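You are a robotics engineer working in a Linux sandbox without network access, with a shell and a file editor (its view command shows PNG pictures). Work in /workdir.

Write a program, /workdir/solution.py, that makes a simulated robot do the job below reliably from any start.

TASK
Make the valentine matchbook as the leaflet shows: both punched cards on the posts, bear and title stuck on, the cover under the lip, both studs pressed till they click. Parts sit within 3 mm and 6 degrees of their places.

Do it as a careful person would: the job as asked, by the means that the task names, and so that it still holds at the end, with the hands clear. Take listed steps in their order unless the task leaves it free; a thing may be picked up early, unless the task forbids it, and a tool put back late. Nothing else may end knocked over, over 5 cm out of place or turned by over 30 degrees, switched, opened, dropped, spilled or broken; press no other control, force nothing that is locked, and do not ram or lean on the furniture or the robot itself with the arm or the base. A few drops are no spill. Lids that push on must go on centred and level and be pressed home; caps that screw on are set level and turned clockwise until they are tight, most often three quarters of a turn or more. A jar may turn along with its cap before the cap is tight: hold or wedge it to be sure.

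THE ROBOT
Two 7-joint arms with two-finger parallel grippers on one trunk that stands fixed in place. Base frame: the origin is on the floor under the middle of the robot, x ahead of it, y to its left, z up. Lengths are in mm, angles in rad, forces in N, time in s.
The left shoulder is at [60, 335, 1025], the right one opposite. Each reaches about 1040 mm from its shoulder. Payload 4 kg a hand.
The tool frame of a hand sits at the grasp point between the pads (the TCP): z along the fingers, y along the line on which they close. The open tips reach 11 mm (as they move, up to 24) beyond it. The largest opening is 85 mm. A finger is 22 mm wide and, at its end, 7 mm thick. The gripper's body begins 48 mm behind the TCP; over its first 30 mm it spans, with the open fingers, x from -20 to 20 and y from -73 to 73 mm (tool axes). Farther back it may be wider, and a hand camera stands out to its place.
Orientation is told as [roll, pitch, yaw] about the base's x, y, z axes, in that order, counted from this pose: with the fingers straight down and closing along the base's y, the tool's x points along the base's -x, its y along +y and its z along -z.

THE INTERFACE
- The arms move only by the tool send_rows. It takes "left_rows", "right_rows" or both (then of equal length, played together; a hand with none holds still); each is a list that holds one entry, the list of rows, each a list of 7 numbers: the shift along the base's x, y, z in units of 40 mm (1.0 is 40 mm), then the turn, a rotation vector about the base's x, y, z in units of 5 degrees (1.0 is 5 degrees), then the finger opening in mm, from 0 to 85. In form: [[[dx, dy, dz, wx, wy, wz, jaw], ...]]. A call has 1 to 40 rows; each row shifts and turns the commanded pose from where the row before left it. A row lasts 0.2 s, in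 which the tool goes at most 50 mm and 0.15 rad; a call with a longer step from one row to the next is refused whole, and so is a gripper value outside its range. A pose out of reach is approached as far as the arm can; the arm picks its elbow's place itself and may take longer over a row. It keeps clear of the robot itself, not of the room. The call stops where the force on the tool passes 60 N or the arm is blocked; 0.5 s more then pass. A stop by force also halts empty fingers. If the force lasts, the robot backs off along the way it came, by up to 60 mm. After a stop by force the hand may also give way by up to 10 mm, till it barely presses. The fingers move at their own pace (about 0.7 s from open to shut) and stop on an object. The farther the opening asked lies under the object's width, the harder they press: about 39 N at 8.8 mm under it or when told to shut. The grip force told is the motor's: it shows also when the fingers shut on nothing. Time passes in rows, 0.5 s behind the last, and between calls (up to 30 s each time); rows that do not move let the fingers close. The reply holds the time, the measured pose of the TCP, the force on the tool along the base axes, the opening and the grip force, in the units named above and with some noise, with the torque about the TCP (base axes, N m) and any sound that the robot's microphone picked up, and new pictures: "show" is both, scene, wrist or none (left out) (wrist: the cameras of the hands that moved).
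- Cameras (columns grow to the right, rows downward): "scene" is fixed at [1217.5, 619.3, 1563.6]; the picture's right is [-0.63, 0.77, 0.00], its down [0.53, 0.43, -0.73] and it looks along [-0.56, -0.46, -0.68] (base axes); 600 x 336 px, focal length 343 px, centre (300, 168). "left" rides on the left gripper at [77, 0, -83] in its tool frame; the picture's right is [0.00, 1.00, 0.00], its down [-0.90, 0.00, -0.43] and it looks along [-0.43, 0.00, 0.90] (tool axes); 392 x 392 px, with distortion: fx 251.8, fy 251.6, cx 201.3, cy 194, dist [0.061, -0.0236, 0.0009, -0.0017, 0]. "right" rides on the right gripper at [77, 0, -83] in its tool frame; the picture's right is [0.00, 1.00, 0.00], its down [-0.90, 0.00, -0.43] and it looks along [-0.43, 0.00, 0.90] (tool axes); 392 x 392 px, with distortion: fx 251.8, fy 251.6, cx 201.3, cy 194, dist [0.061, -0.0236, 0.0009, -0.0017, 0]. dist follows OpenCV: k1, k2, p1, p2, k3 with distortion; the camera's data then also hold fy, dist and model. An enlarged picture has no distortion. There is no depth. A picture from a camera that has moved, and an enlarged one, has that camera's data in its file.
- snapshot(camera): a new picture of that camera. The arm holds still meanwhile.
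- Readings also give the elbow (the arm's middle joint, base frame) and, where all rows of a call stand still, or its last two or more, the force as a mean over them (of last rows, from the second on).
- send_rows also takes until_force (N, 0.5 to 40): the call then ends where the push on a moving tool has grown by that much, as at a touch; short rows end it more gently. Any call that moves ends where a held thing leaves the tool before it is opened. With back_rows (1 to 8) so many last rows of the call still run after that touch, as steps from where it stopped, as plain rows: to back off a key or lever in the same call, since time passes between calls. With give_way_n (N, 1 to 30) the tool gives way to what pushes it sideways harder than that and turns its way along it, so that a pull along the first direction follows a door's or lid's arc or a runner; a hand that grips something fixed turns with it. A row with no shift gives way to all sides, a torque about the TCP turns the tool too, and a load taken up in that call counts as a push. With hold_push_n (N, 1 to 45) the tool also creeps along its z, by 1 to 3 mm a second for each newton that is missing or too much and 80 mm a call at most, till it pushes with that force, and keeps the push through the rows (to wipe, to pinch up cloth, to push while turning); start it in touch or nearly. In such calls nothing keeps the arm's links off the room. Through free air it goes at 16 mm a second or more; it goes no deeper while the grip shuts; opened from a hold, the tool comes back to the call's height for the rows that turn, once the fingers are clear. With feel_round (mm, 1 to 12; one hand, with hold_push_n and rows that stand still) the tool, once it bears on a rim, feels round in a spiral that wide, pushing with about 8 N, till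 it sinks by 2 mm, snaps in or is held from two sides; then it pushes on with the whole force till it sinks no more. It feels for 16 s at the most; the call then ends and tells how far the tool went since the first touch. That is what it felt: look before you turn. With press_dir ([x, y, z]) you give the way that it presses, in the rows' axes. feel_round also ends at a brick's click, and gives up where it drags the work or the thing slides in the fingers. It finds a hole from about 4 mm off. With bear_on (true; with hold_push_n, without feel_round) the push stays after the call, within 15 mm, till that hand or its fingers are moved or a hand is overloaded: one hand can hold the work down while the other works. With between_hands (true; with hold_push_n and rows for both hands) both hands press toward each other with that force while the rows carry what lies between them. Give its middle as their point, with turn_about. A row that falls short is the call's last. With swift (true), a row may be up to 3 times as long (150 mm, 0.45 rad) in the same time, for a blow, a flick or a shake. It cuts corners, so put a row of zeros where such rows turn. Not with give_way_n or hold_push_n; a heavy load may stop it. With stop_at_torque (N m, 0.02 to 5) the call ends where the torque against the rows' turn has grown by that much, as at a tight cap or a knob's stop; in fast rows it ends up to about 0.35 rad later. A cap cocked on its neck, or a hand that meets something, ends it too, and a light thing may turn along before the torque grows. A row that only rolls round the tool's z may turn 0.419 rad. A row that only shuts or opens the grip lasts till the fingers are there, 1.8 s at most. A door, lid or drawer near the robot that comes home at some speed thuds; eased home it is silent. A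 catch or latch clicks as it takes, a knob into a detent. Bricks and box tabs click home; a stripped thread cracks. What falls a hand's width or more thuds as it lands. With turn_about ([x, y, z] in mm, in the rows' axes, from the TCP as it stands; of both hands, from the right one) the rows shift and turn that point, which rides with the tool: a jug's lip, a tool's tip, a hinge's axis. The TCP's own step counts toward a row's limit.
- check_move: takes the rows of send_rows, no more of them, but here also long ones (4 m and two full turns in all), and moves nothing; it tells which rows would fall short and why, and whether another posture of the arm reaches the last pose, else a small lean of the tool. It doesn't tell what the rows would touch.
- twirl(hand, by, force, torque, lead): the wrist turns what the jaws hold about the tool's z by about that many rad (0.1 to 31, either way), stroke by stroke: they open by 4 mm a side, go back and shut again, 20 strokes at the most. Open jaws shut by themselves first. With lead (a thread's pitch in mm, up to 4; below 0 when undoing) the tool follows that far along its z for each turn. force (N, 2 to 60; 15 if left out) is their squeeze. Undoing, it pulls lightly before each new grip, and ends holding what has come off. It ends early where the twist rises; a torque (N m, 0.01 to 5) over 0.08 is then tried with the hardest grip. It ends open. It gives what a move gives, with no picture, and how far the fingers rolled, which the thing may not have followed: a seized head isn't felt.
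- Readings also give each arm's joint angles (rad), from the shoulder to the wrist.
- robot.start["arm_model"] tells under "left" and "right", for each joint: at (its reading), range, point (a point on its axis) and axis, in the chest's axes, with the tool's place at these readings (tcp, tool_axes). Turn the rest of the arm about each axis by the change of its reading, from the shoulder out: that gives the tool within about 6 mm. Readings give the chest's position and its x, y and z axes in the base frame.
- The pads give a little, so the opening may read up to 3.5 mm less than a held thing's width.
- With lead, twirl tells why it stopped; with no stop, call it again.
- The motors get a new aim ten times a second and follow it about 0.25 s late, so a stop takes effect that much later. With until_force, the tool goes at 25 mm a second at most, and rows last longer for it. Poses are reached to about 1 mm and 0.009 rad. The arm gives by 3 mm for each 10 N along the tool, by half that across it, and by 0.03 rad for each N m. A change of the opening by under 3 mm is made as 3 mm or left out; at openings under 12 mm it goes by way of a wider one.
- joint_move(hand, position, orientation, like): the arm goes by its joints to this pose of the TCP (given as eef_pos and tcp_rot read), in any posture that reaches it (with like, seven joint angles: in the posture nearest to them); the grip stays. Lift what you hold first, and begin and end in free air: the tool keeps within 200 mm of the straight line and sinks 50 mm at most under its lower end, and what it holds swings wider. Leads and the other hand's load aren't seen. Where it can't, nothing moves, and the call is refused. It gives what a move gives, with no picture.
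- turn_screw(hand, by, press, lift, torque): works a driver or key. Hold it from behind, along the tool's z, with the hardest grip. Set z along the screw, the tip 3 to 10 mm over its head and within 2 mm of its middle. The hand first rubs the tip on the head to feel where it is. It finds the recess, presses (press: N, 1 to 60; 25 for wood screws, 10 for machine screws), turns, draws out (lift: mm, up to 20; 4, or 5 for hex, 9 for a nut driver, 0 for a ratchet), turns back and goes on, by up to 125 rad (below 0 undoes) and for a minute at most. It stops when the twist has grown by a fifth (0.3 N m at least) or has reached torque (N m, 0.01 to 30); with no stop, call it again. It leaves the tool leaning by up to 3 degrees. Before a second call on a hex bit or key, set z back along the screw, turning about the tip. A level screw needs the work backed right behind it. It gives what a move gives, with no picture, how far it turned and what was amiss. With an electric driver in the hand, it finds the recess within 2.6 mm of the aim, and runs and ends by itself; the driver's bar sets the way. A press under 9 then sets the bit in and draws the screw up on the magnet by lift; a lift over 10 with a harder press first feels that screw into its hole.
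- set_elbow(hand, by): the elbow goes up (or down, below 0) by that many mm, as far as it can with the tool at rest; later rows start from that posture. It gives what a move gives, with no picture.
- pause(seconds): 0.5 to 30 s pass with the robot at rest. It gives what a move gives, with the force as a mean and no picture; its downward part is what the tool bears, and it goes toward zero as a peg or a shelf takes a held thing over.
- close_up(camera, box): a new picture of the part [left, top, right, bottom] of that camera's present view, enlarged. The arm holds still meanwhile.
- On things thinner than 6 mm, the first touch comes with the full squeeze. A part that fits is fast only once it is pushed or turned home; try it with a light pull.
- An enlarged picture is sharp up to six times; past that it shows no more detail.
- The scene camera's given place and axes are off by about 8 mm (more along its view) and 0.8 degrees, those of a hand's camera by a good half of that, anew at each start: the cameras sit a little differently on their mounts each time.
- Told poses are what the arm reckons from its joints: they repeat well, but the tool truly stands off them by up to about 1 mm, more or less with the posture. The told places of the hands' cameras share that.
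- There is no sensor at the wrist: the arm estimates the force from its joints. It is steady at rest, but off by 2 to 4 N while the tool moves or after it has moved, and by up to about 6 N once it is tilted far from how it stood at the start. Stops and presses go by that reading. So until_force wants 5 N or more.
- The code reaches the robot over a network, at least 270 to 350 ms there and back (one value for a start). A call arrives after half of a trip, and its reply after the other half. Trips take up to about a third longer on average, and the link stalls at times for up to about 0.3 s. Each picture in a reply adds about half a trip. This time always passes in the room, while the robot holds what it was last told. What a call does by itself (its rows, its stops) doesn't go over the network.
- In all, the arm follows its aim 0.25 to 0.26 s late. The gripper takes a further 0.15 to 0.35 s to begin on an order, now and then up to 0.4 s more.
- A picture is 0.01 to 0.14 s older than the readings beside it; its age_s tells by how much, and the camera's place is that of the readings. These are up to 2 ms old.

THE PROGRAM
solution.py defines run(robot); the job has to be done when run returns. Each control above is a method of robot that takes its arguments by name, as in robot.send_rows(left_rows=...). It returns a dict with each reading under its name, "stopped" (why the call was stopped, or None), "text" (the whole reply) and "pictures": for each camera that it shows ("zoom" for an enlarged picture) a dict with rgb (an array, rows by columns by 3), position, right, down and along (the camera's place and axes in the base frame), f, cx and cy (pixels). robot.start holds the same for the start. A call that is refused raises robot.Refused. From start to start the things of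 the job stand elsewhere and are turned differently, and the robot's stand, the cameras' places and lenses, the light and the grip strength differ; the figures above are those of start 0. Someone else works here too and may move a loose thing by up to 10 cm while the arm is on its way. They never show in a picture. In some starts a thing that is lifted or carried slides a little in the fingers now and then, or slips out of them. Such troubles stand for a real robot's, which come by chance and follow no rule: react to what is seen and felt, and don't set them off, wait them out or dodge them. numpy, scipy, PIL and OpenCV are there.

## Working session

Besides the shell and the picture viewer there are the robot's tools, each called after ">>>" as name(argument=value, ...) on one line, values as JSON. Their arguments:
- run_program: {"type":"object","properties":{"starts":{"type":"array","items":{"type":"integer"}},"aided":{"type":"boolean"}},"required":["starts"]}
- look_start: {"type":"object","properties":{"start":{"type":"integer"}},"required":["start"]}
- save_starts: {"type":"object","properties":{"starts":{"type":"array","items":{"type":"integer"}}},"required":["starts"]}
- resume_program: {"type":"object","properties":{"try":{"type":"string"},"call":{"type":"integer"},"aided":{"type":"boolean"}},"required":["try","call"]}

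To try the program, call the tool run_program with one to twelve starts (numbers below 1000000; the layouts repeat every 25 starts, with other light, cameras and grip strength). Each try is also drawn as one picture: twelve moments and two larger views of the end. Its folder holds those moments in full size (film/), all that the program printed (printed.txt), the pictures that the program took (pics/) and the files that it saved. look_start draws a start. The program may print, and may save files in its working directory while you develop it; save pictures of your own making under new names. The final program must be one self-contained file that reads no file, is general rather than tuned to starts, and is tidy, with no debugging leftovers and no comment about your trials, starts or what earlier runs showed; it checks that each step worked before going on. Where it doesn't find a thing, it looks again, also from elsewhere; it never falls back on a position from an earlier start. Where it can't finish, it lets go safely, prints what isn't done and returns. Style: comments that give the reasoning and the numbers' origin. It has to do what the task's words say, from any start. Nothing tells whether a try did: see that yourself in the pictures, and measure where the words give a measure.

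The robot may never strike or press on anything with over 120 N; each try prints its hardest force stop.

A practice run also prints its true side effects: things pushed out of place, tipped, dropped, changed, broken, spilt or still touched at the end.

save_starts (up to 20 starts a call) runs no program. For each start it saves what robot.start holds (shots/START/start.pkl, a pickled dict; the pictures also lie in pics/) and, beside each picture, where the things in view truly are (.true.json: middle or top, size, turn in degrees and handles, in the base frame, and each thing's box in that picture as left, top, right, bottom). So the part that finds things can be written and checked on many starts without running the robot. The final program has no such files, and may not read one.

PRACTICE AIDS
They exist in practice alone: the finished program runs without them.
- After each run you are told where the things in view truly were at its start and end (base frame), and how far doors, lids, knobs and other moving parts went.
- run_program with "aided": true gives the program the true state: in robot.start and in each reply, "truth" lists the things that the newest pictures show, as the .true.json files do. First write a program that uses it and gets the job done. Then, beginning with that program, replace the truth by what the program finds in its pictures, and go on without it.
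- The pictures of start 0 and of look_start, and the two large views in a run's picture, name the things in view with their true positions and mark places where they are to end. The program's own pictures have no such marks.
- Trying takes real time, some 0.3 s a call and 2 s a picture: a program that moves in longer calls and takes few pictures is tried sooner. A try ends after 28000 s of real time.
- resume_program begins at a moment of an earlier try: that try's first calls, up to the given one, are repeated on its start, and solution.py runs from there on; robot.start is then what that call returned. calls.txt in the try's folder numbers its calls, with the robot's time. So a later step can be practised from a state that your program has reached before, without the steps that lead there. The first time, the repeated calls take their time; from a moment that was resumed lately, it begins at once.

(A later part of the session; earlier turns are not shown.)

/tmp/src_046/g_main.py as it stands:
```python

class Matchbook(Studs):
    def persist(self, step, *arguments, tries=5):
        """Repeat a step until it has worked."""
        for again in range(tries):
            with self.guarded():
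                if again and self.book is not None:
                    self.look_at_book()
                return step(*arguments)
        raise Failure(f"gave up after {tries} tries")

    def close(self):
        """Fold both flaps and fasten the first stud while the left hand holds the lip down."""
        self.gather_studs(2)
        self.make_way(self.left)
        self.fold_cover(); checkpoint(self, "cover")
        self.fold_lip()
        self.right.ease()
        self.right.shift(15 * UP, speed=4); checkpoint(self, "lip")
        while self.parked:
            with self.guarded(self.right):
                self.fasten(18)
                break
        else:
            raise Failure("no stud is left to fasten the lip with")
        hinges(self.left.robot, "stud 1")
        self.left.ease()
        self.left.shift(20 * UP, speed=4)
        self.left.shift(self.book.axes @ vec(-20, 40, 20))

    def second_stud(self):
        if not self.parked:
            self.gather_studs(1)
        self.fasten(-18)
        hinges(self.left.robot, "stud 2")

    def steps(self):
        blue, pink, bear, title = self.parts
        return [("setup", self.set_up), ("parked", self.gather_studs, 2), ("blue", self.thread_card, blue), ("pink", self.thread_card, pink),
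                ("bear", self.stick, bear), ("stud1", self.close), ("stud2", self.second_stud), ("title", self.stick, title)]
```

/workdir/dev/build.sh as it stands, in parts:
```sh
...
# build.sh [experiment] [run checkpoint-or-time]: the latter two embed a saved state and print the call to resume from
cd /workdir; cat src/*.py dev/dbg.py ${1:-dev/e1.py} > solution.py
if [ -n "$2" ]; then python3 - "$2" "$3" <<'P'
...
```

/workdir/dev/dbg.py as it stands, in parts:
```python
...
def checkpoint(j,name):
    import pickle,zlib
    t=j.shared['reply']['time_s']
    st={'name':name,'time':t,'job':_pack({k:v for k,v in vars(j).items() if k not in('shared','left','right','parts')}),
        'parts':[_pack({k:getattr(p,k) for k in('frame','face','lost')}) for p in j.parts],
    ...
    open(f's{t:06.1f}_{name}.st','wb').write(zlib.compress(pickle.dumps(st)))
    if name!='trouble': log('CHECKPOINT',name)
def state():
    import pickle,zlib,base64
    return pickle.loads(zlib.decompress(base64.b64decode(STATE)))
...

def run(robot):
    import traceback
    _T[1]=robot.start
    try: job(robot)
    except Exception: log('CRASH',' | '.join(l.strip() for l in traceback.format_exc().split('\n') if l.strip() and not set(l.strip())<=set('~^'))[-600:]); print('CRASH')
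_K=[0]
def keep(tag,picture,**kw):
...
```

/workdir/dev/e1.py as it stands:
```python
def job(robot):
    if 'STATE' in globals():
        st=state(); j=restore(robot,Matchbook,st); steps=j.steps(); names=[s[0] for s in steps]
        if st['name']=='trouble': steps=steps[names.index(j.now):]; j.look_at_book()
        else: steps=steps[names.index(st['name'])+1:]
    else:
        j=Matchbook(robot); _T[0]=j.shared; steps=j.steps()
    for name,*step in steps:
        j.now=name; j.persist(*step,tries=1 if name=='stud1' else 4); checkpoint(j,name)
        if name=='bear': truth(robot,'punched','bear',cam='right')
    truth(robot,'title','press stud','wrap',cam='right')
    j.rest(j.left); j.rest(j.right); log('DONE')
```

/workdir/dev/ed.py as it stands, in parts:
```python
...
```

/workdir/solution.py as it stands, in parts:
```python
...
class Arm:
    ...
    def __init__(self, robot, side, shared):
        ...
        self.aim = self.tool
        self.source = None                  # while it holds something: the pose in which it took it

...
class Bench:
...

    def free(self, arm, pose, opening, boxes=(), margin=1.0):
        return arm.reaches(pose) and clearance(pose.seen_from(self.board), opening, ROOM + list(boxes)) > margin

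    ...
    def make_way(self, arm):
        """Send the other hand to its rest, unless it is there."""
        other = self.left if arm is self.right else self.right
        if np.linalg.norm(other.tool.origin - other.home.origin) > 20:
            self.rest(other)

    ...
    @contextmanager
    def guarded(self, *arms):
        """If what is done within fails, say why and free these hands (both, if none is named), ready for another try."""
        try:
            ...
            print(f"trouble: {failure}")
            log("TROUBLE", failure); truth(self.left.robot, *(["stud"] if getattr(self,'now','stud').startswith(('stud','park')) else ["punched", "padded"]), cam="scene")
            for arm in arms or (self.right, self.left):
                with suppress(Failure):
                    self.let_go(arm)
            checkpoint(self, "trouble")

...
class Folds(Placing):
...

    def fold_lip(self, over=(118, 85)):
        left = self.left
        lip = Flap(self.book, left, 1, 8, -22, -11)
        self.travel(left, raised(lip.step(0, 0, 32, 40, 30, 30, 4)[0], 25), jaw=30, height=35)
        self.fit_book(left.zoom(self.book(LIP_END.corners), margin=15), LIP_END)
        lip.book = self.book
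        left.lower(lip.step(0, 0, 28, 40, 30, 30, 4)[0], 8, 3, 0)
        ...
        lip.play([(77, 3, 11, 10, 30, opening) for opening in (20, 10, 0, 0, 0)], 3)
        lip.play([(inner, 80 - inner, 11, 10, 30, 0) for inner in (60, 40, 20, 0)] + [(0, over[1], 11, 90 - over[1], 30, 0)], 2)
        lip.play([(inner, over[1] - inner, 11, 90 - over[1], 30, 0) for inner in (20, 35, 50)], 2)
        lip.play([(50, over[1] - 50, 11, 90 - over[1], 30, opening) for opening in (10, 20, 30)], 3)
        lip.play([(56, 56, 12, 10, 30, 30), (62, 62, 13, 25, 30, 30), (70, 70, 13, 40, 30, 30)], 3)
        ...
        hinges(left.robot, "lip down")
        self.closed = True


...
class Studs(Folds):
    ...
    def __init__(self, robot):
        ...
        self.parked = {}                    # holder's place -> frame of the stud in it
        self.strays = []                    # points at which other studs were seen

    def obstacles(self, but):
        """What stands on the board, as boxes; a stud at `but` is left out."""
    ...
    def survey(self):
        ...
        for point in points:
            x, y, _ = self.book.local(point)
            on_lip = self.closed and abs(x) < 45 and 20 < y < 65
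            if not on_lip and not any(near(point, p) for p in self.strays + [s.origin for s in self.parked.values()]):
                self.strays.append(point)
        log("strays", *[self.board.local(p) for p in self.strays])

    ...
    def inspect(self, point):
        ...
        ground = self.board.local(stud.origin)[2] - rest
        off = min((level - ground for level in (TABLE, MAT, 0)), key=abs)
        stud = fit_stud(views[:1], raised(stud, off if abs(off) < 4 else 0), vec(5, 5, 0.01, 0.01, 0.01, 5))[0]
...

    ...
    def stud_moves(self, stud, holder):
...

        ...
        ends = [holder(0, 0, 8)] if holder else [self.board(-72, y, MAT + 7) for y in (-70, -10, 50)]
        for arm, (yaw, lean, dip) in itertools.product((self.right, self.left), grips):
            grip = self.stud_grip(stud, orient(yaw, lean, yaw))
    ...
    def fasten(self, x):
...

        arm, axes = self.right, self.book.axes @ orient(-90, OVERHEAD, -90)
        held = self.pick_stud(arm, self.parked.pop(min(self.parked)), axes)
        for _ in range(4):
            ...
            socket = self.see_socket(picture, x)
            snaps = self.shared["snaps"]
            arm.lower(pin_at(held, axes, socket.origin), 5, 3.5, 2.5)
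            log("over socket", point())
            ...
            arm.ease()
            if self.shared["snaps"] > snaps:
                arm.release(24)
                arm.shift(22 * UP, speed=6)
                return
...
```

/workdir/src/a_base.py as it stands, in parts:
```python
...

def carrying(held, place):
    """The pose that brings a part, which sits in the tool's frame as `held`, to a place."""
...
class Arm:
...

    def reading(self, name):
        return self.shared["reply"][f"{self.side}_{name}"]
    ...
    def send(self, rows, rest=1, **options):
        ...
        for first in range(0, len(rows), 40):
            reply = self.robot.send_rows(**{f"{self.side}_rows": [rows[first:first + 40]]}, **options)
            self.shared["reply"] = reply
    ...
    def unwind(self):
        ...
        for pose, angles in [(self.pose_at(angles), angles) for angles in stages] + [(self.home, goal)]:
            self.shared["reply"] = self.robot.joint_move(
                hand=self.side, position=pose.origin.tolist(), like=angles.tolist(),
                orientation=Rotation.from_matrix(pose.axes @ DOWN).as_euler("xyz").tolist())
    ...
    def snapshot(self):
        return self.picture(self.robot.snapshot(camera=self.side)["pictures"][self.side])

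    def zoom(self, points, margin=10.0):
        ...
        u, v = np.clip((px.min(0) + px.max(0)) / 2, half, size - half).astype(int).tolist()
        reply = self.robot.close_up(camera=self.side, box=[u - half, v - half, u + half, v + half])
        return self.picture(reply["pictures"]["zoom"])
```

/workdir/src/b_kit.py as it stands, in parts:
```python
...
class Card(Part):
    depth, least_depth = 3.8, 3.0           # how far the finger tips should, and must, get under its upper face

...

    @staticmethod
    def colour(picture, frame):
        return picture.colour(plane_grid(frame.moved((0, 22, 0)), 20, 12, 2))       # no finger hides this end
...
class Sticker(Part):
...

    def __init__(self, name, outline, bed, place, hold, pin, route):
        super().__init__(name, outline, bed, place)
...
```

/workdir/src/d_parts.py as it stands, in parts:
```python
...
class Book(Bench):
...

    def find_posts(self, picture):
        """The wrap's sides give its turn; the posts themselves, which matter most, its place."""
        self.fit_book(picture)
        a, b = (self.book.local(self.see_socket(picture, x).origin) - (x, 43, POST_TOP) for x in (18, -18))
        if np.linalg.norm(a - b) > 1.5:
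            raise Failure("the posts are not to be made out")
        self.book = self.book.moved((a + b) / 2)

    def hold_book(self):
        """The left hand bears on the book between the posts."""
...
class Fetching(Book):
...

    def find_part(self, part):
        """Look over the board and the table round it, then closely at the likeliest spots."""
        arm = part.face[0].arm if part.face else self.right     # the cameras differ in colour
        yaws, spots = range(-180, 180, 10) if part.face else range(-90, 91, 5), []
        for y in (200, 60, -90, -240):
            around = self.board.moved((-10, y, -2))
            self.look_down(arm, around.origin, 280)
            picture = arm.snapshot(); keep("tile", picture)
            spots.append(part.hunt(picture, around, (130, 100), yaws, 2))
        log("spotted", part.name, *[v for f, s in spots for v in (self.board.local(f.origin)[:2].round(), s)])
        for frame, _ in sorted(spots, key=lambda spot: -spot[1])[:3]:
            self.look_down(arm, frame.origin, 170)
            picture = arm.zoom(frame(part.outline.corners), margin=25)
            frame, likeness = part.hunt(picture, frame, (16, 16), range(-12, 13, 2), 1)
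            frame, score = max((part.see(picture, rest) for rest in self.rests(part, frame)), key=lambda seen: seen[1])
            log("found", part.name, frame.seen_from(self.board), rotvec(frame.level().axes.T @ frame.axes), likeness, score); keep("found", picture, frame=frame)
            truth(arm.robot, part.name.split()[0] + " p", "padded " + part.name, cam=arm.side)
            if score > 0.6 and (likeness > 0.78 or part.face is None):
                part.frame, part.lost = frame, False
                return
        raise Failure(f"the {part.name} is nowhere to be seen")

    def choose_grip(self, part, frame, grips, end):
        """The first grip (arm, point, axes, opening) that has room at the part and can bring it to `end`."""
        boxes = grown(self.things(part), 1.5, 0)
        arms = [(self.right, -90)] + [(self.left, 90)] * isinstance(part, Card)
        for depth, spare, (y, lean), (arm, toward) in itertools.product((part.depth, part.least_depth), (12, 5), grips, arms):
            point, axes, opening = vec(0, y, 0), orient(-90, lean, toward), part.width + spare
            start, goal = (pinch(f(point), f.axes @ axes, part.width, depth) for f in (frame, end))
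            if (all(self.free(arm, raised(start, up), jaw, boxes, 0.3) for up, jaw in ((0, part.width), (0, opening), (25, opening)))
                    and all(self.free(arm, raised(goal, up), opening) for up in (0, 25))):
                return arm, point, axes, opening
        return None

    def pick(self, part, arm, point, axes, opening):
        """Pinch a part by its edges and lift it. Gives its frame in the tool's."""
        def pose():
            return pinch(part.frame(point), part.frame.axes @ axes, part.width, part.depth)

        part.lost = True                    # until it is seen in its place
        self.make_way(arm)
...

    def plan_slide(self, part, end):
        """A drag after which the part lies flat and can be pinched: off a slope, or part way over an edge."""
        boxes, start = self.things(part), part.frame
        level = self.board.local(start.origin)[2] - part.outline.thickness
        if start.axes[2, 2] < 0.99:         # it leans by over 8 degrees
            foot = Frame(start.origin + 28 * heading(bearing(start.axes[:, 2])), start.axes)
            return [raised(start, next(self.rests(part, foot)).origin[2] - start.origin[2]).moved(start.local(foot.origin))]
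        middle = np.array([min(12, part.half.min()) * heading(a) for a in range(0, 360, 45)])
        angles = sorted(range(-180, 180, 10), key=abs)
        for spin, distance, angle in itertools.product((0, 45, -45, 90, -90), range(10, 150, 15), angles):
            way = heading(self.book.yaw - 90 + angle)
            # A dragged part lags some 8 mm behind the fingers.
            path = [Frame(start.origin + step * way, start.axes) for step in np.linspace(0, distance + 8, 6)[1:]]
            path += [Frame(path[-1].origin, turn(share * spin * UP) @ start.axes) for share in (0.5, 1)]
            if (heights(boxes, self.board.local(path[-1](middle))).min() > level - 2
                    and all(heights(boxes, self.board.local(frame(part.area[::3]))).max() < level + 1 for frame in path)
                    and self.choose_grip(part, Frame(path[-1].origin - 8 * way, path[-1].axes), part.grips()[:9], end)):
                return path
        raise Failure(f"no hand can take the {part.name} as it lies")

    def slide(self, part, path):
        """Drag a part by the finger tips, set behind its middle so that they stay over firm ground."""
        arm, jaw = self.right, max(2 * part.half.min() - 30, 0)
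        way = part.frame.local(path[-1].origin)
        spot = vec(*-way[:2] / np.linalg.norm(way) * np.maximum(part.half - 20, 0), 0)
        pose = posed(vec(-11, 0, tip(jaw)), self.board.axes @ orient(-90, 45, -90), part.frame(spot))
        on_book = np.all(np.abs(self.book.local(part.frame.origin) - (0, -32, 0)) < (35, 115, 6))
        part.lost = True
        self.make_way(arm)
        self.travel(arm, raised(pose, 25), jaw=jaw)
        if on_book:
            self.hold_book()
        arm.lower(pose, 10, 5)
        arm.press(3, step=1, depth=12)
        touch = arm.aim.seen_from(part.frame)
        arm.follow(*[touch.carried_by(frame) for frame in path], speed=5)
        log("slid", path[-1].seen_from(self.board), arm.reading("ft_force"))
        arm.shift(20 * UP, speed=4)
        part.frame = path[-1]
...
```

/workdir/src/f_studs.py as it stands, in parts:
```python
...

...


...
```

```bash
cd /workdir; python3 - <<'E'
exec(open('dev/ed.py').read())
between('d','    def find_part(self','    def plan_slide','''    def find_part(self, part):
        """Look over the board and the table round it, then closely at the likeliest spots."""
        arm, spots = part.face[0].arm if part.face else self.right, []      # the two cameras differ in colour
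        for y in (200, 60, -90, -240):
            around = self.board.moved((-10, y, -2))
            self.look_down(arm, around.origin, 280)
            picture = arm.snapshot(); keep("tile", picture)
            spots.append(part.hunt(picture, around, (130, 100), part.yaws, 2))
        log("spotted", part.name, *[v for f, s in spots for v in (self.board.local(f.origin)[:2].round(), s)])
        if part.face is None:               # its shape alone does not tell it from another part
            spots = [spot for spot in spots
                     if not any(near(spot[0].origin, other.frame.origin) for other in self.parts if other is not part)]
        for frame, _ in sorted(spots, key=lambda spot: -spot[1])[:3]:
            with self.guarded(arm):
                self.look_down(arm, frame.origin, 170)
                picture = arm.zoom(frame(part.outline.corners), margin=25)
                frame = part.hunt(picture, frame, (16, 16), range(-15, 16, 3), 1)[0]
                frame, score = max((part.see(picture, rest) for rest in self.rests(part, frame)), key=lambda seen: seen[1])
                log("found", part.name, frame.seen_from(self.board), rotvec(frame.level().axes.T @ frame.axes), score); keep("found", picture, frame=frame)
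                truth(arm.robot, part.name.split()[0] + " p", "padded " + part.name, cam=arm.side)
                if score > 0.6:
                    part.frame, part.lost = frame, False
                    return
        raise Failure(f"the {part.name} is nowhere to be seen")

    def choose_grip(self, part, frame, grips, end):
        """The first grip (arm, point, axes, opening, depth) that has room at the part and can bring it to `end`."""
        boxes = grown(self.things(part), 1.5, 0)
        arms = [(self.right, -90)] + [(self.left, 90)] * isinstance(part, Card)
        for depth, spare, (y, lean), (arm, toward) in itertools.product((part.depth, part.least_depth), (12, 5), grips, arms):
            point, axes, opening = vec(0, y, 0), orient(-90, lean, toward), part.width + spare
            start, goal = (pinch(f(point), f.axes @ axes, part.width, depth) for f in (frame, end))
            if (all(self.free(arm, raised(start, up), jaw, boxes, 0.3) for up, jaw in ((0, part.width), (0, opening), (25, opening)))
                    and all(self.free(arm, raised(goal, up), opening) for up in (0, 25))):
                return arm, point, axes, opening, min(part.depth, depth + 1)        # where room is short, just touching
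        return None

    def pick(self, part, arm, point, axes, opening, depth):
        """Pinch a part by its edges and lift it. Gives its frame in the tool's."""
        def pose():
            return pinch(part.frame(point), part.frame.axes @ axes, part.width, depth)

        part.lost = True                    # until it is seen in its place
        self.make_way(arm)
        self.travel(arm, raised(pose(), 25), jaw=opening)
        picture = arm.zoom(part.frame(part.outline.corners), margin=12)
        frame, score = part.see(picture, part.frame)
        log("locate", part.name, frame.seen_from(self.board), score)
        if score < 0.55:
            raise Failure(f"the {part.name} is not where it was")
        part.frame, part.face = frame, part.face or (picture, frame)
        arm.lower(pose(), 8, 3, 0)
        arm.seize(part.width, part.width - 3, part.width - 6)      # gently, lest a card buckle
        log("gripped", arm.side, point, depth, arm.reading("grip_width"), arm.reading("grasp_force"), arm.tool.origin - pose().origin, arm.reading("ft_force"))
        held = part.frame.seen_from(arm.tool)
        arm.shift(10 * UP, speed=5)
        return held

''')
between('d','    def plan_slide(self','    @staticmethod\n    def carry','''    def plan_slide(self, part, end):
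        """A shift after which the part lies flat and can be pinched: off a slope, or part way over an edge."""
        boxes, start = self.things(part), part.frame
        level = self.board.local(start.origin)[2] - part.outline.thickness
        if start.axes[2, 2] < 0.99:         # it leans by over 8 degrees
            foot = Frame(start.origin + 28 * heading(bearing(start.axes[:, 2])), start.axes)
            return next(self.rests(part, foot)).origin - start.origin
        middle = np.array([min(10, part.half.min()) * heading(a) for a in range(0, 360, 45)])
        for angle, distance in itertools.product(sorted(range(-180, 180, 15), key=abs), range(8, 150, 4)):
            way = heading(self.book.yaw - 90 + angle)
            short, *path = [Frame(start.origin + step * way, start.axes) for step in np.r_[distance - 6, np.linspace(0, distance, 6)[1:]]]
            if (heights(boxes, self.board.local(path[-1](middle))).min() > level - 2
                    and all(heights(boxes, self.board.local(frame(part.area[::3]))).max() < level + 1 for frame in path)
                    and self.choose_grip(part, short, part.grips()[:9], end)):
                return distance * way
        raise Failure(f"no hand can take the {part.name} as it lies")

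    def slide(self, part, shift):
        """Drag a part by the finger tips, set behind its middle so that they stay over firm ground."""
        arm, jaw, way = self.right, max(2 * part.half.min() - 30, 0), shift / np.linalg.norm(shift)
        spot = vec(*-(way @ part.frame.axes)[:2] * np.maximum(part.half - 20, 0), 0)
        pose = posed(vec(-11, 0, tip(jaw)), self.board.axes @ orient(-90, 45, -90), part.frame(spot))
        on_book = np.all(np.abs(self.book.local(part.frame.origin) - (0, -32, 0)) < (35, 115, 6))
        part.lost = True
        self.make_way(arm)
        self.travel(arm, raised(pose, 25), jaw=jaw)
        if on_book:
            self.hold_book()
        arm.lower(pose, 10, 5)
        arm.press(3, step=1, depth=12)
        arm.shift(1.25 * shift + 5 * way, speed=5)      # it creeps under the fingers by a fifth of the way, and they give
        log("slid", self.board.local(part.frame.origin + shift), arm.reading("ft_force"))
        arm.shift(20 * UP, speed=4)
        if on_book:
            self.lift_left()
            self.look_at_book()

''')
between('d','    def find_posts(self','    def hold_book','''    def find_posts(self, picture):
        """The wrap's edges give its frame; the posts, which matter most, refine it unless they are hidden."""
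        self.fit_book(picture)
        with suppress(Failure):
            a, b = (self.book.local(self.see_socket(picture, x).origin) - (x, 43, POST_TOP) for x in (18, -18))
            if np.linalg.norm(a - b) < 1.5:
                self.book = self.book.moved((a + b) / 2)

''')
sub('b','''    depth, least_depth = 3.8, 3.0           # how far''','''    yaws = range(-90, 90, 10)               # its outline is the same both ways round; a fall does not turn it that far
    depth, least_depth = 3.8, 3.0           # how far''')
sub('b','''    def __init__(self, name, outline, bed, place, hold, pin, route):''','''    yaws = range(-180, 180, 10)

    def __init__(self, name, outline, bed, place, hold, pin, route):''')
sub('f','''def near(a, b):
    """Whether two sightings are of one stud; two studs cannot be nearer than their width."""
    return np.linalg.norm((a - b)[:2]) < 13


''','')
sub('a','''def carrying(held''','''def near(a, b):
    """Whether two sightings are of one thing; the narrowest things here are 14 mm wide."""
    return np.linalg.norm((a - b)[:2]) < 13


def carrying(held''')
# refusals become failures
sub('a','''    def reading(self, name):''','''    def call(self, control, **arguments):
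        try:
            return getattr(self.robot, control)(**arguments)
        except self.robot.Refused as refusal:
            self.aim = self.tool
            raise Failure(f"the {self.side} arm refused {control}: {refusal}") from refusal

    def reading(self, name):''')
sub('a','''self.robot.send_rows(**{f"{self.side}_rows"''','''self.call("send_rows", **{f"{self.side}_rows"''')
sub('a','''self.robot.joint_move(
                hand=self.side''','''self.call(
                "joint_move", hand=self.side''')
sub('a','self.robot.snapshot(camera=self.side)','self.call("snapshot", camera=self.side)')
sub('a','self.robot.close_up(camera=self.side,','self.call("close_up", camera=self.side,')
E
dev/build.sh dev/e1.py; python3 -c "import solution"
```

```text
(no output)
```

```bash
cd /workdir; ls runs/043_start7/pics | tail -22 | tr '\n' ' '; grep -E "cover held|lip held|HINGE" runs/043_start*/log.txt runs/038_start*/log.txt | cut -c1-170; cat dev/mont.py
```

```text
349_zoom.json 349_zoom.png 350_right.json 350_right.png 352_zoom.json 352_zoom.png 361_zoom.json 361_zoom.png 374_scene.json 374_scene.png 378_scene.json 378_scene.png 384_right.json 384_right.png 385_zoom.json 385_zoom.png 386_right.json 386_right.png 387_zoom.json 387_zoom.png 388_right.json 388_right.png runs/043_start0/log.txt:385.9    HINGE pinned spine 0.2 cover -0.0 foot 0.1 lip -0.0 | [640.0, -30.0, 768.0] y-180.0 t0
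runs/043_start0/log.txt:389.6    HINGE pressed spine 0.2 cover -0.0 foot 0.1 lip -0.0 | [640.0, -30.0, 768.0] y-180.0 t0
runs/043_start0/log.txt:488.5 cover held [-0.09, 5.64, 4.1] [-0.3, -0.1, 15.5]
runs/043_start0/log.txt:488.5    HINGE cover down spine 86.8 cover 94.4 foot 0.2 lip -0.0 | [640.0, -30.0, 768.0] y-180.0 t0
runs/043_start0/log.txt:533.6 lip held [-21.63, 42.8, 5.18] [-2.9, 1.2, 6.8]
runs/043_start0/log.txt:533.6    HINGE lip down spine 87.6 cover 93.6 foot 89.1 lip 93.4 | [640.0, -29.0, 768.0] y-180.0 t0
runs/043_start0/log.txt:581.8    HINGE stud 1 spine 86.5 cover 94.5 foot 91.2 lip 93.5 | [641.0, -29.0, 768.0] y180.0 t0
runs/043_start0/log.txt:631.5    HINGE stud 2 spine 86.5 cover 93.0 foot 101.0 lip 77.0 | [641.0, -28.0, 768.0] y-180.0 t0
runs/043_start0/log.txt:684.6    HINGE pinned spine 83.9 cover 96.9 foot 101.1 lip 76.8 | [641.0, -29.0, 768.0] y180.0 t0
runs/043_start0/log.txt:691.5    HINGE pressed spine 81.6 cover 99.3 foot 101.1 lip 76.8 | [641.0, -28.0, 768.0] y-180.0 t0
runs/043_start12/log.txt:345.6    HINGE pinned spine 0.2 cover -0.0 foot 0.1 lip -0.0 | [690.0, -30.0, 768.0] y-180.0 t0
runs/043_start12/log.txt:351.3    HINGE pressed spine 0.2 cover -0.0 foot 0.1 lip -0.0 | [690.0, -30.0, 768.0] y-180.0 t0
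runs/043_start12/log.txt:452.7 cover held [0.01, 5.04, 3.79] [-2.5, -0.5, 13.1]
runs/043_start12/log.txt:452.7    HINGE cover down spine 87.3 cover 93.9 foot 0.3 lip -0.0 | [690.0, -30.0, 768.0] y180.0 t0
runs/043_start12/log.txt:500.9 lip held [-21.85, 43.03, 5.93] [-2.9, 3.3, 5.2]
runs/043_start12/log.txt:500.9    HINGE lip down spine 87.6 cover 93.6 foot 73.0 lip 107.3 | [691.0, -30.0, 768.0] y180.0 t0
runs/043_start5/log.txt:371.7    HINGE pinned spine 0.1 cover -0.0 foot 0.1 lip -0.0 | [640.0, -80.0, 768.0] y180.0 t0
runs/043_start5/log.txt:378.9    HINGE pressed spine 0.1 cover -0.0 foot 0.1 lip -0.0 | [640.0, -80.0, 768.0] y180.0 t0
runs/043_start5/log.txt:480.8 cover held [0.12, 5.12, 3.92] [-2.5, -0.3, 11.5]
runs/043_start5/log.txt:480.8    HINGE cover down spine 86.7 cover 94.5 foot 0.1 lip -0.0 | [639.0, -81.0, 768.0] y-180.0 t0
runs/043_start5/log.txt:527.9 lip held [-21.87, 43.23, 5.14] [0.2, 2.8, 8.0]
runs/043_start5/log.txt:527.9    HINGE lip down spine 87.9 cover 93.3 foot 68.0 lip 111.0 | [640.0, -80.0, 768.0] y-180.0 t0
runs/043_start7/log.txt:330.6    HINGE pinned spine 0.2 cover -0.0 foot 0.1 lip 0.0 | [689.0, -81.0, 768.0] y-180.0 t0
runs/043_start7/log.txt:336.2    HINGE pressed spine 0.2 cover -0.0 foot 0.1 lip 0.0 | [689.0, -81.0, 768.0] y-180.0 t0
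runs/043_start7/log.txt:436.8 cover held [-0.97, 5.08, 4.25] [-2.7, -3.2, 13.8]
runs/043_start7/log.txt:436.8    HINGE cover down spine 88.3 cover 92.9 foot 0.7 lip 0.0 | [690.0, -80.0, 768.0] y180.0 t0
runs/043_start7/log.txt:483.9 lip held [-21.34, 43.99, 5.71] [-0.8, 2.1, 4.7]
runs/043_start7/log.txt:483.9    HINGE lip down spine 88.1 cover 93.1 foot 75.5 lip 105.2 | [691.0, -80.0, 768.0] y180.0 t0
runs/043_start7/log.txt:536.7    HINGE stud 1 spine None cover 92.8 foot 79.4 lip 101.8 | [691.0, -81.0, 768.0] y180.0 t0
runs/043_start7/log.txt:588.8    HINGE stud 2 spine None cover 91.8 foot 89.8 lip 88.9 | [689.0, -80.0, 768.0] y180.0 t0
runs/043_start7/log.txt:647.1    HINGE pinned spine 89.9 cover 90.9 foot 90.8 lip 87.9 | [688.0, -80.0, 768.0] y179.0 t0
runs/043_start7/log.txt:652.9    HINGE pressed spine 86.3 cover 94.6 foot 90.9 lip 87.9 | [689.0, -80.0, 768.0] y180.0 t0
runs/038_start3/log.txt:317.7    HINGE pinned spine 0.2 cover -0.0 foot 0.6 lip -0.0 | [690.0, 20.0, 768.0] y-180.0 t0
runs/038_start3/log.txt:321.4    HINGE pressed spine 0.2 cover -0.0 foot 0.6 lip -0.0 | [690.0, 20.0, 768.0] y-180.0 t0
runs/038_start3/log.txt:395.5 cover held [1.13, 5.34, 4.15] [-2.1, -4.5, 16.0]
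runs/038_start3/log.txt:395.5    HINGE cover down spine 89.5 cover 91.7 foot 0.6 lip -0.0 | [691.0, 21.0, 768.0] y180.0 t0
runs/038_start3/log.txt:442.1 lip held [-21.15, 43.18, 4.9] [-1.1, 0.7, 4.2]
runs/038_start3/log.txt:442.1    HINGE lip down spine 91.4 cover 89.8 foot 93.0 lip 89.7 | [691.0, 21.0, 768.0] y-180.0 t0
runs/038_start3/log.txt:492.5    HINGE stud 1 spine 90.7 cover 89.8 foot 94.6 lip 87.9 | [691.0, 23.0, 768.0] y179.0 t0
runs/038_start3/log.txt:498.7    HINGE left off spine 90.1 cover 89.4 foot 99.6 lip 78.3 | [692.0, 23.0, 768.0] y179.0 t0
runs/038_start3/log.txt:545.5    HINGE stud 2 spine 90.1 cover 89.4 foot 101.1 lip 76.8 | [688.0, 24.0, 768.0] y-179.0 t0
runs/038_start3/log.txt:592.6    HINGE pinned spine 90.2 cover 90.5 foot 101.4 lip 76.5 | [688.0, 24.0, 768.0] y-179.0 t0
runs/038_start3/log.txt:597.9    HINGE pressed spine 90.1 cover 90.8 foot 101.4 lip 76.5 | [689.0, 24.0, 768.0] y-179.0 t0
runs/038_start3/log.txt:604.0    HINGE title spine 92.7 cover 86.8 foot 101.4 lip 76.5 | [689.0, 24.0, 768.0] y-179.0 t0
runs/038_start3/log.txt:615.2    HINGE end spine None cover None foot None lip None | None yNone tNone
runs/038_start4/log.txt:305.9    HINGE pinned spine 0.1 cover -0.0 foot 0.1 lip 0.0 | [690.0, -79.0, 768.0] y-180.0 t0
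runs/038_start4/log.txt:311.3    HINGE pressed spine 0.1 cover -0.0 foot 0.1 lip 0.0 | [690.0, -80.0, 768.0] y-180.0 t0
runs/038_start4/log.txt:388.3 cover held [0.58, 4.78, 3.96] [-3.9, -3.9, 13.6]
runs/038_start4/log.txt:388.3    HINGE cover down spine 87.2 cover 94.0 foot 0.7 lip -0.0 | [691.0, -78.0, 768.0] y180.0 t0
runs/038_start4/log.txt:432.4 lip held [-21.31, 43.15, 6.24] [1.7, 0.0, 4.4]
runs/038_start4/log.txt:432.4    HINGE lip down spine 88.4 cover 92.8 foot 95.2 lip 87.4 | [691.0, -78.0, 768.0] y180.0 t0
runs/038_start4/log.txt:482.0    HINGE stud 1 spine 87.7 cover 92.7 foot 97.1 lip 85.3 | [690.0, -78.0, 768.0] y180.0 t0
runs/038_start4/log.txt:488.2    HINGE left off spine 87.2 cover 92.3 foot 101.3 lip 76.4 | [690.0, -77.0, 768.0] y180.0 t0
runs/038_start4/log.txt:533.7    HINGE stud 2 spine 87.5 cover 92.0 foot 101.3 lip 76.6 | [685.0, -78.0, 768.0] y179.0 t0
runs/038_start6/log.txt:354.1    HINGE pinned spine 0.1 cover -0.0 foot 0.1 lip -0.0 | [690.0, -31.0, 768.0] y180.0 t0
runs/038_start6/log.txt:359.7    HINGE pressed spine 0.1 cover -0.0 foot 0.1 lip -0.0 | [690.0, -31.0, 768.0] y180.0 t0
runs/038_start6/log.txt:435.7 cover held [0.31, 5.23, 3.76] [-5.6, -0.7, 12.3]
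runs/038_start6/log.txt:435.7    HINGE cover down spine 86.8 cover 94.4 foot 0.2 lip -0.0 | [690.0, -31.0, 768.0] y180.0 t0
runs/038_start6/log.txt:483.1 lip held [-21.67, 43.71, 4.86] [-3.3, 3.4, 3.2]
runs/038_start6/log.txt:483.1    HINGE lip down spine 86.9 cover 94.3 foot 90.1 lip 95.5 | [690.0, -31.0, 768.0] y180.0 t0
runs/038_start6/log.txt:536.2    HINGE stud 1 spine 86.0 cover 94.9 foot 91.1 lip 93.5 | [690.0, -30.0, 768.0] y179.0 t0
runs/038_start6/log.txt:543.4    HINGE left off spine 85.8 cover 93.7 foot 94.3 lip 84.1 | [691.0, -29.0, 768.0] y179.0 t0
runs/038_start6/log.txt:589.6    HINGE stud 2 spine 86.1 cover 93.4 foot 100.7 lip 77.3 | [688.0, -30.0, 768.0] y180.0 t0
runs/038_start6/log.txt:639.5    HINGE pinned spine 85.6 cover 95.1 foot 101.0 lip 77.0 | [688.0, -31.0, 768.0] y179.0 t0
runs/038_start6/log.txt:646.9    HINGE pressed spine 81.3 cover 99.5 foot 101.0 lip 77.0 | [689.0, -31.0, 768.0] y180.0 t0
runs/038_start6/log.txt:653.6    HINGE title spine 82.5 cover 97.0 foot 101.0 lip 77.0 | [689.0, -31.0, 768.0] y180.0 t0
runs/038_start6/log.txt:665.2    HINGE end spine None cover None foot None lip None | None yNone tNone
runs/038_start8/log.txt:407.7    HINGE pinned spine 0.1 cover -0.0 foot 0.1 lip -0.0 | [641.0, 19.0, 768.0] y180.0 t0
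runs/038_start8/log.txt:411.4    HINGE pressed spine 0.1 cover -0.0 foot 0.1 lip -0.0 | [641.0, 19.0, 768.0] y180.0 t0
runs/038_start8/log.txt:484.6 cover held [-0.05, 5.63, 3.84] [-3.3, -2.9, 12.1]
runs/038_start8/log.txt:484.6    HINGE cover down spine 87.8 cover 93.4 foot 0.3 lip -0.0 | [641.0, 20.0, 768.0] y-180.0 t0
runs/038_start8/log.txt:530.5 lip held [-22.07, 43.47, 5.49] [-1.5, 4.4, 7.0]
runs/038_start8/log.txt:530.5    HINGE lip down spine 88.7 cover 92.4 foot 94.9 lip 87.8 | [642.0, 21.0, 768.0] y180.0 t0
runs/038_start8/log.txt:581.3    HINGE stud 1 spine 88.7 cover 91.7 foot 96.0 lip 86.5 | [643.0, 20.0, 768.0] y179.0 t0
runs/038_start8/log.txt:588.2    HINGE left off spine 88.1 cover 91.4 foot 100.9 lip 76.8 | [643.0, 20.0, 768.0] y179.0 t0
runs/038_start8/log.txt:631.9    HINGE stud 2 spine 88.2 cover 91.3 foot 100.8 lip 77.1 | [645.0, 22.0, 768.0] y178.0 t0
runs/038_start8/log.txt:678.9    HINGE pinned spine 88.3 cover 92.3 foot 101.2 lip 76.7 | [646.0, 21.0, 768.0] y178.0 t0
runs/038_start8/log.txt:682.6    HINGE pressed spine 88.2 cover 92.6 foot 101.2 lip 76.7 | [646.0, 21.0, 768.0] y179.0 t0
runs/038_start8/log.txt:688.8    HINGE title spine 88.4 cover 91.1 foot 101.2 lip 76.7 | [646.0, 22.0, 768.0] y179.0 t0
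runs/038_start8/log.txt:699.9    HINGE end spine None cover None foot None lip None | None yNone tNone
import sys
from PIL import Image, ImageDraw
out=sys.argv[1]; cols=int(sys.argv[2]); sc=float(sys.argv[3]); fs=sys.argv[4:]
ims=[Image.open(f).convert('RGB') for f in fs]
w=int(max(i.width for i in ims)*sc); h=int(max(i.height for i in ims)*sc)
rows=(len(ims)+cols-1)//cols
M=Image.new('RGB',(w*cols,h*rows))
for k,(i,f) in enumerate(zip(ims,fs)):
    i=i.resize((int(i.width*sc),int(i.height*sc)),Image.LANCZOS)
    ImageDraw.Draw(i).text((3,3),f.split('/')[-1],fill=(255,255,0))
    M.paste(i,((k%cols)*w,(k//cols)*h))
M.save(out)
```

```bash
cd /workdir; P=runs/043_start7/pics; ls $P/*zoom.png | tail -14 | tr '\n' ' '; python3 dev/mont.py /tmp/a.png 4 0.8 $(ls $P/*zoom.png | tail -12)
```

```text
runs/043_start7/pics/189_zoom.png runs/043_start7/pics/216_zoom.png runs/043_start7/pics/218_zoom.png runs/043_start7/pics/234_zoom.png runs/043_start7/pics/260_zoom.png runs/043_start7/pics/283_zoom.png runs/043_start7/pics/292_zoom.png runs/043_start7/pics/317_zoom.png runs/043_start7/pics/326_zoom.png runs/043_start7/pics/349_zoom.png runs/043_start7/pics/352_zoom.png runs/043_start7/pics/361_zoom.png runs/043_start7/pics/385_zoom.png runs/043_start7/pics/387_zoom.png 
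```

View /tmp/a.png

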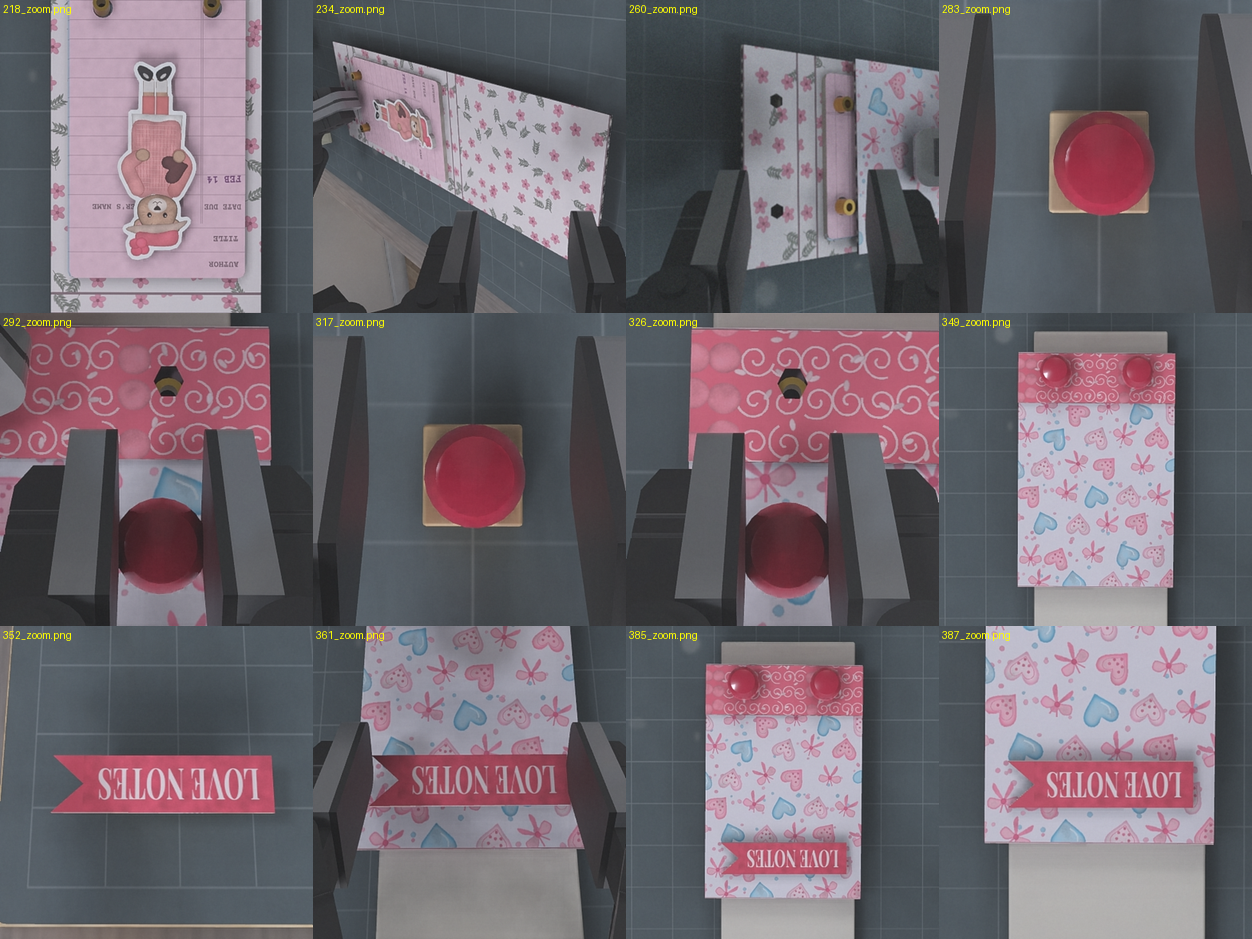

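```bash
cd /workdir; python3 - <<'E'
exec(open('dev/ed.py').read())
sub('e','''        self.fit_book(left.zoom(self.book(LIP_END.corners), margin=15), LIP_END)
''','''        picture = left.zoom(self.book(LIP_END.corners), margin=15)
        self.fit_book(picture, LIP_END)
        self.check_cover(picture)
''')
sub('e','''    def fold_lip(self, over=(118, 85)):
''','''    def check_cover(self, picture):
        """The folded cover ends short of the posts: the card's pink shows between them, but not behind them."""
        card, cover = (tint(picture.colour(plane_grid(self.book.moved(middle), 10, half, 1)), 0.1)
                       for middle, half in (((2, 45, 2.4), 3), ((12, 26, COVER_TOP), 6)))
        log("cover check", np.linalg.norm(card - cover))
        if np.linalg.norm(card - cover) < 0.0:
            raise Failure("the cover does not lie over the cards")

    def fold_lip(self):
''')
sub('e','over[0]','118')
sub('e','''[(0, over[1], 11, 90 - over[1], 30, 0)]''','''[(0, 85, 11, 5, 30, 0)]''')
sub('e','''(inner, over[1] - inner, 11, 90 - over[1], 30, 0)''','''(inner, 85 - inner, 11, 5, 30, 0)''')
sub('e','''(50, over[1] - 50, 11, 90 - over[1], 30, opening)''','''(50, 35, 11, 5, 30, opening)''')
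sub('f','''            snaps = self.shared["snaps"]
            arm.lower(pin_at(held, axes, socket''','''            lip = np.nanmedian(picture.sample(picture.redness(), plane_grid(self.book.moved((x, 37, LIP_TOP)), 4, 2, 1)))
            log("lip check", lip)
            if lip < 0.0:
                raise Failure("the red lip does not lie over the post and the cover")
            snaps = self.shared["snaps"]
            arm.lower(pin_at(held, axes, socket''')
# a hand that holds the lip stays where it is
sub('a','''        self.source = None                  # while''','''        self.busy = False                   # while it has to stay where it is
        self.source = None                  # while''')
sub('c','''        """Send the other hand to its rest, unless it is there."""
        other = self.left if arm is self.right else self.right
        if np.linalg.norm''','''        """Send the other hand to its rest, unless it is there or busy."""
        other = self.left if arm is self.right else self.right
        if not other.busy and np.linalg.norm''')
sub('c','''    def guarded(self, *arms):
        """If what is done within fails, say why and free these hands (both, if none is named), ready for another try."""''','''    def guarded(self):
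        """If what is done within fails, say why and free the hands, ready for another try."""''')
sub('c','''            for arm in arms or (self.right, self.left):
                with suppress(Failure):
                    self.let_go(arm)''','''            for arm in self.hands():
                with suppress(Failure):
                    self.let_go(arm)''')
sub('c','''    def free(self, arm,''','''    def hands(self):
        return [arm for arm in (self.right, self.left) if not arm.busy]

    def free(self, arm,''')
sub('d','with self.guarded(arm):','with self.guarded():')
sub('f','itertools.product((self.right, self.left), grips)','itertools.product(self.hands(), grips)')
sub('f','''(level - ground for level in (TABLE, MAT, 0))''','''(level - ground for level in (TABLE, MAT, 0, COVER_TOP * self.closed))''')
sub('f','''        self.strays = []                    # points at which other studs were seen
''','''        self.strays = []                    # points at which other studs were seen
        self.fastened = []                  # x of the posts that have their stud
''')
sub('f','''            x, y, _ = self.book.local(point)
            on_lip = self.closed and abs(x) < 45 and 20 < y < 65
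            if not on_lip and not any(near(point, p) for p in self.strays + [s.origin for s in self.parked.values()]):
''','''            x, y, _ = self.book.local(point)
            on_lip = self.closed and abs(x) < 45 and 20 < y < 65
            if not on_lip and not any(near(point, p) for p in self.strays + [s.origin for s in self.parked.values()]):
''')
sub('f','''        arm, axes = self.right, self.book.axes @ orient(-90, OVERHEAD, -90)
''','''        if not self.parked:
            self.gather_studs(1)
        arm, axes = self.right, self.book.axes @ orient(-90, OVERHEAD, -90)
''')
sub('f','''            if self.shared["snaps"] > snaps:
                arm.release(24)''','''            if self.shared["snaps"] > snaps:
                self.fastened.append(x)
                arm.release(24)''')
open('src/g_main.py','w').write('''

class Matchbook(Studs):
    """The job, step by step."""

    def persist(self, step, *arguments, tries=6):
        """Repeat a step until it has worked."""
        for again in range(tries):
            with self.guarded():
                if again and self.book is not None and not self.left.busy:
                    self.look_at_book()
                return step(*arguments)
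        raise Failure(f"gave up after {tries} tries")

    def fold(self):
        """Fold both flaps. The left hand stays on the lip, which would spring back."""
        self.gather_studs(2)
        self.make_way(self.left)
        self.fold_cover(); checkpoint(self, "cover")
        self.fold_lip()
        self.left.busy = self.closed = True
        self.right.ease()
        self.right.shift(15 * UP, speed=4)

    def leave_lip(self):
        self.left.busy = False
        self.left.ease()
        self.left.shift(20 * UP, speed=4)
        self.left.shift(self.book.axes @ vec(-20, 40, 20))

    def first_stud(self):
        self.fasten(18)
        hinges(self.left.robot, "stud 1")
        self.leave_lip()

    def steps(self):
        blue, pink, bear, title = self.parts
        return [("finding the wrap", self.persist, self.set_up),
                ("standing the studs up", self.gather_studs, 2),
                ("threading the blue card", self.persist, self.thread_card, blue),
                ("threading the pink card", self.persist, self.thread_card, pink),
                ("sticking the bear on", self.persist, self.stick, bear),
                ("folding cover and lip", self.fold),
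                ("pressing the first stud in", self.persist, self.first_stud),
                ("pressing the second stud in", self.persist, self.fasten, -18),
                ("sticking the title on", self.persist, self.stick, title)]

    def make(self):
        steps = self.steps()
        steps = steps[getattr(self, "resume", 0):]  # DEBUG
        try:
            while steps:
                self.now = steps[0][0]  # DEBUG
                _, step, *arguments = steps[0]
                step(*arguments)
                checkpoint(self, self.now)
                steps.pop(0)
        except Exception as trouble:        # whatever it was, the hands have to end empty and clear
            log("CRASH", where(), repr(trouble))
            print(f"stopped: {trouble}")
            for name, *_ in steps:
                print(f"not done: {name}")
        for arm in (self.right, self.left):
            with suppress(Failure):
                self.let_go(arm)
        for arm in (self.left, self.right):
            with suppress(Failure):
                arm.go(arm.home) if self.board is None else self.rest(arm)


def run(robot):
    Matchbook(robot).make()
''')
sub('e','''        self.closed = True
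''','')
sub('c','''getattr(self,'now','stud').startswith(('stud','park'))''',"""'stud' in self.now""")
sub('dev/dbg.py','''    if name!='trouble': log('CHECKPOINT',name)''','''    if name!='trouble': log('CHECKPOINT',name)
    if name=='bear': truth(j.left.robot,'punched','bear',cam='right')
    if name=='title': truth(j.left.robot,'title','press stud',cam='right'); hinges(j.left.robot,'end'); log('DONE')''')
sub('dev/dbg.py','''    t=j.shared['reply']['time_s']
    st=''','''    t=j.shared['reply']['time_s']; name=short(name)
    st=''')
sub('dev/dbg.py','''def run(robot):
    import traceback
    _T[1]=robot.start
    try: job(robot)
    except Exception: log('CRASH',' | '.join(l.strip() for l in traceback.format_exc().split('\\n') if l.strip() and not set(l.strip())<=set('~^'))[-600:]); print('CRASH')''','''NAMES=['setup','parked','blue','pink','bear','folded','stud1','stud2','title']
def short(name):
    return next((n for n,k in zip(NAMES,['finding','standing','blue','pink','bear','folding','first stud','second stud','title']) if k in name),name)
def where():
    import traceback,sys
    return '>'.join(f'{f.name}:{f.lineno}' for f in traceback.extract_tb(sys.exc_info()[2]))[-200:]
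def run(robot):
    _T[1]=robot.start
    try: job(robot)
    except Exception as e: log('CRASH',where(),repr(e)); print('CRASH')''')
open('dev/e1.py','w').write('''def job(robot):
    if 'STATE' in globals():
        st=state(); j=restore(robot,Matchbook,st)
        if st['name']=='trouble':
            j.resume=NAMES.index(short(j.now))
            if not j.left.busy: j.look_at_book()
        else: j.resume=NAMES.index(st['name'])+1
    else:
        j=Matchbook(robot); _T[0]=j.shared
    if 'prepare' in globals(): prepare(j)
    j.make()
''')
open('dev/final.py','w').write(r'''import glob,re,sys
s=''.join(open(f).read() for f in sorted(glob.glob('/workdir/src/*.py')))
D=r'(?:log|log_reply|truth|keep|hinges|checkpoint)\('
out=[]
for l in s.split('\n'):
    if re.match(r'\s*(?:'+D+r'|if VERBOSE)',l) or l.endswith('# DEBUG'): continue
    out.append(re.sub(r'; '+D+'.*','',l))
s='\n'.join(out)
assert not re.search(r'(?<![\w.])'+D+'|VERBOSE|self\.now',s)
open(sys.argv[1] if len(sys.argv)>1 else '/workdir/solution.py','w').write(s); compile(s,'s','exec'); print(len(out),'lines, longest',max(map(len,out)))
''')
E
python3 dev/final.py /tmp/final.py; dev/build.sh; python3 -m pyflakes /tmp/final.py 2>&1 | head
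```

```text
1547 lines, longest 138
python3.13: No module named pyflakes/workdir/dev/final.py:9: SyntaxWarning: invalid escape sequence '\.'
  assert not re.search(r'(?<![\w.])'+D+'|VERBOSE|self\.now',s)
```

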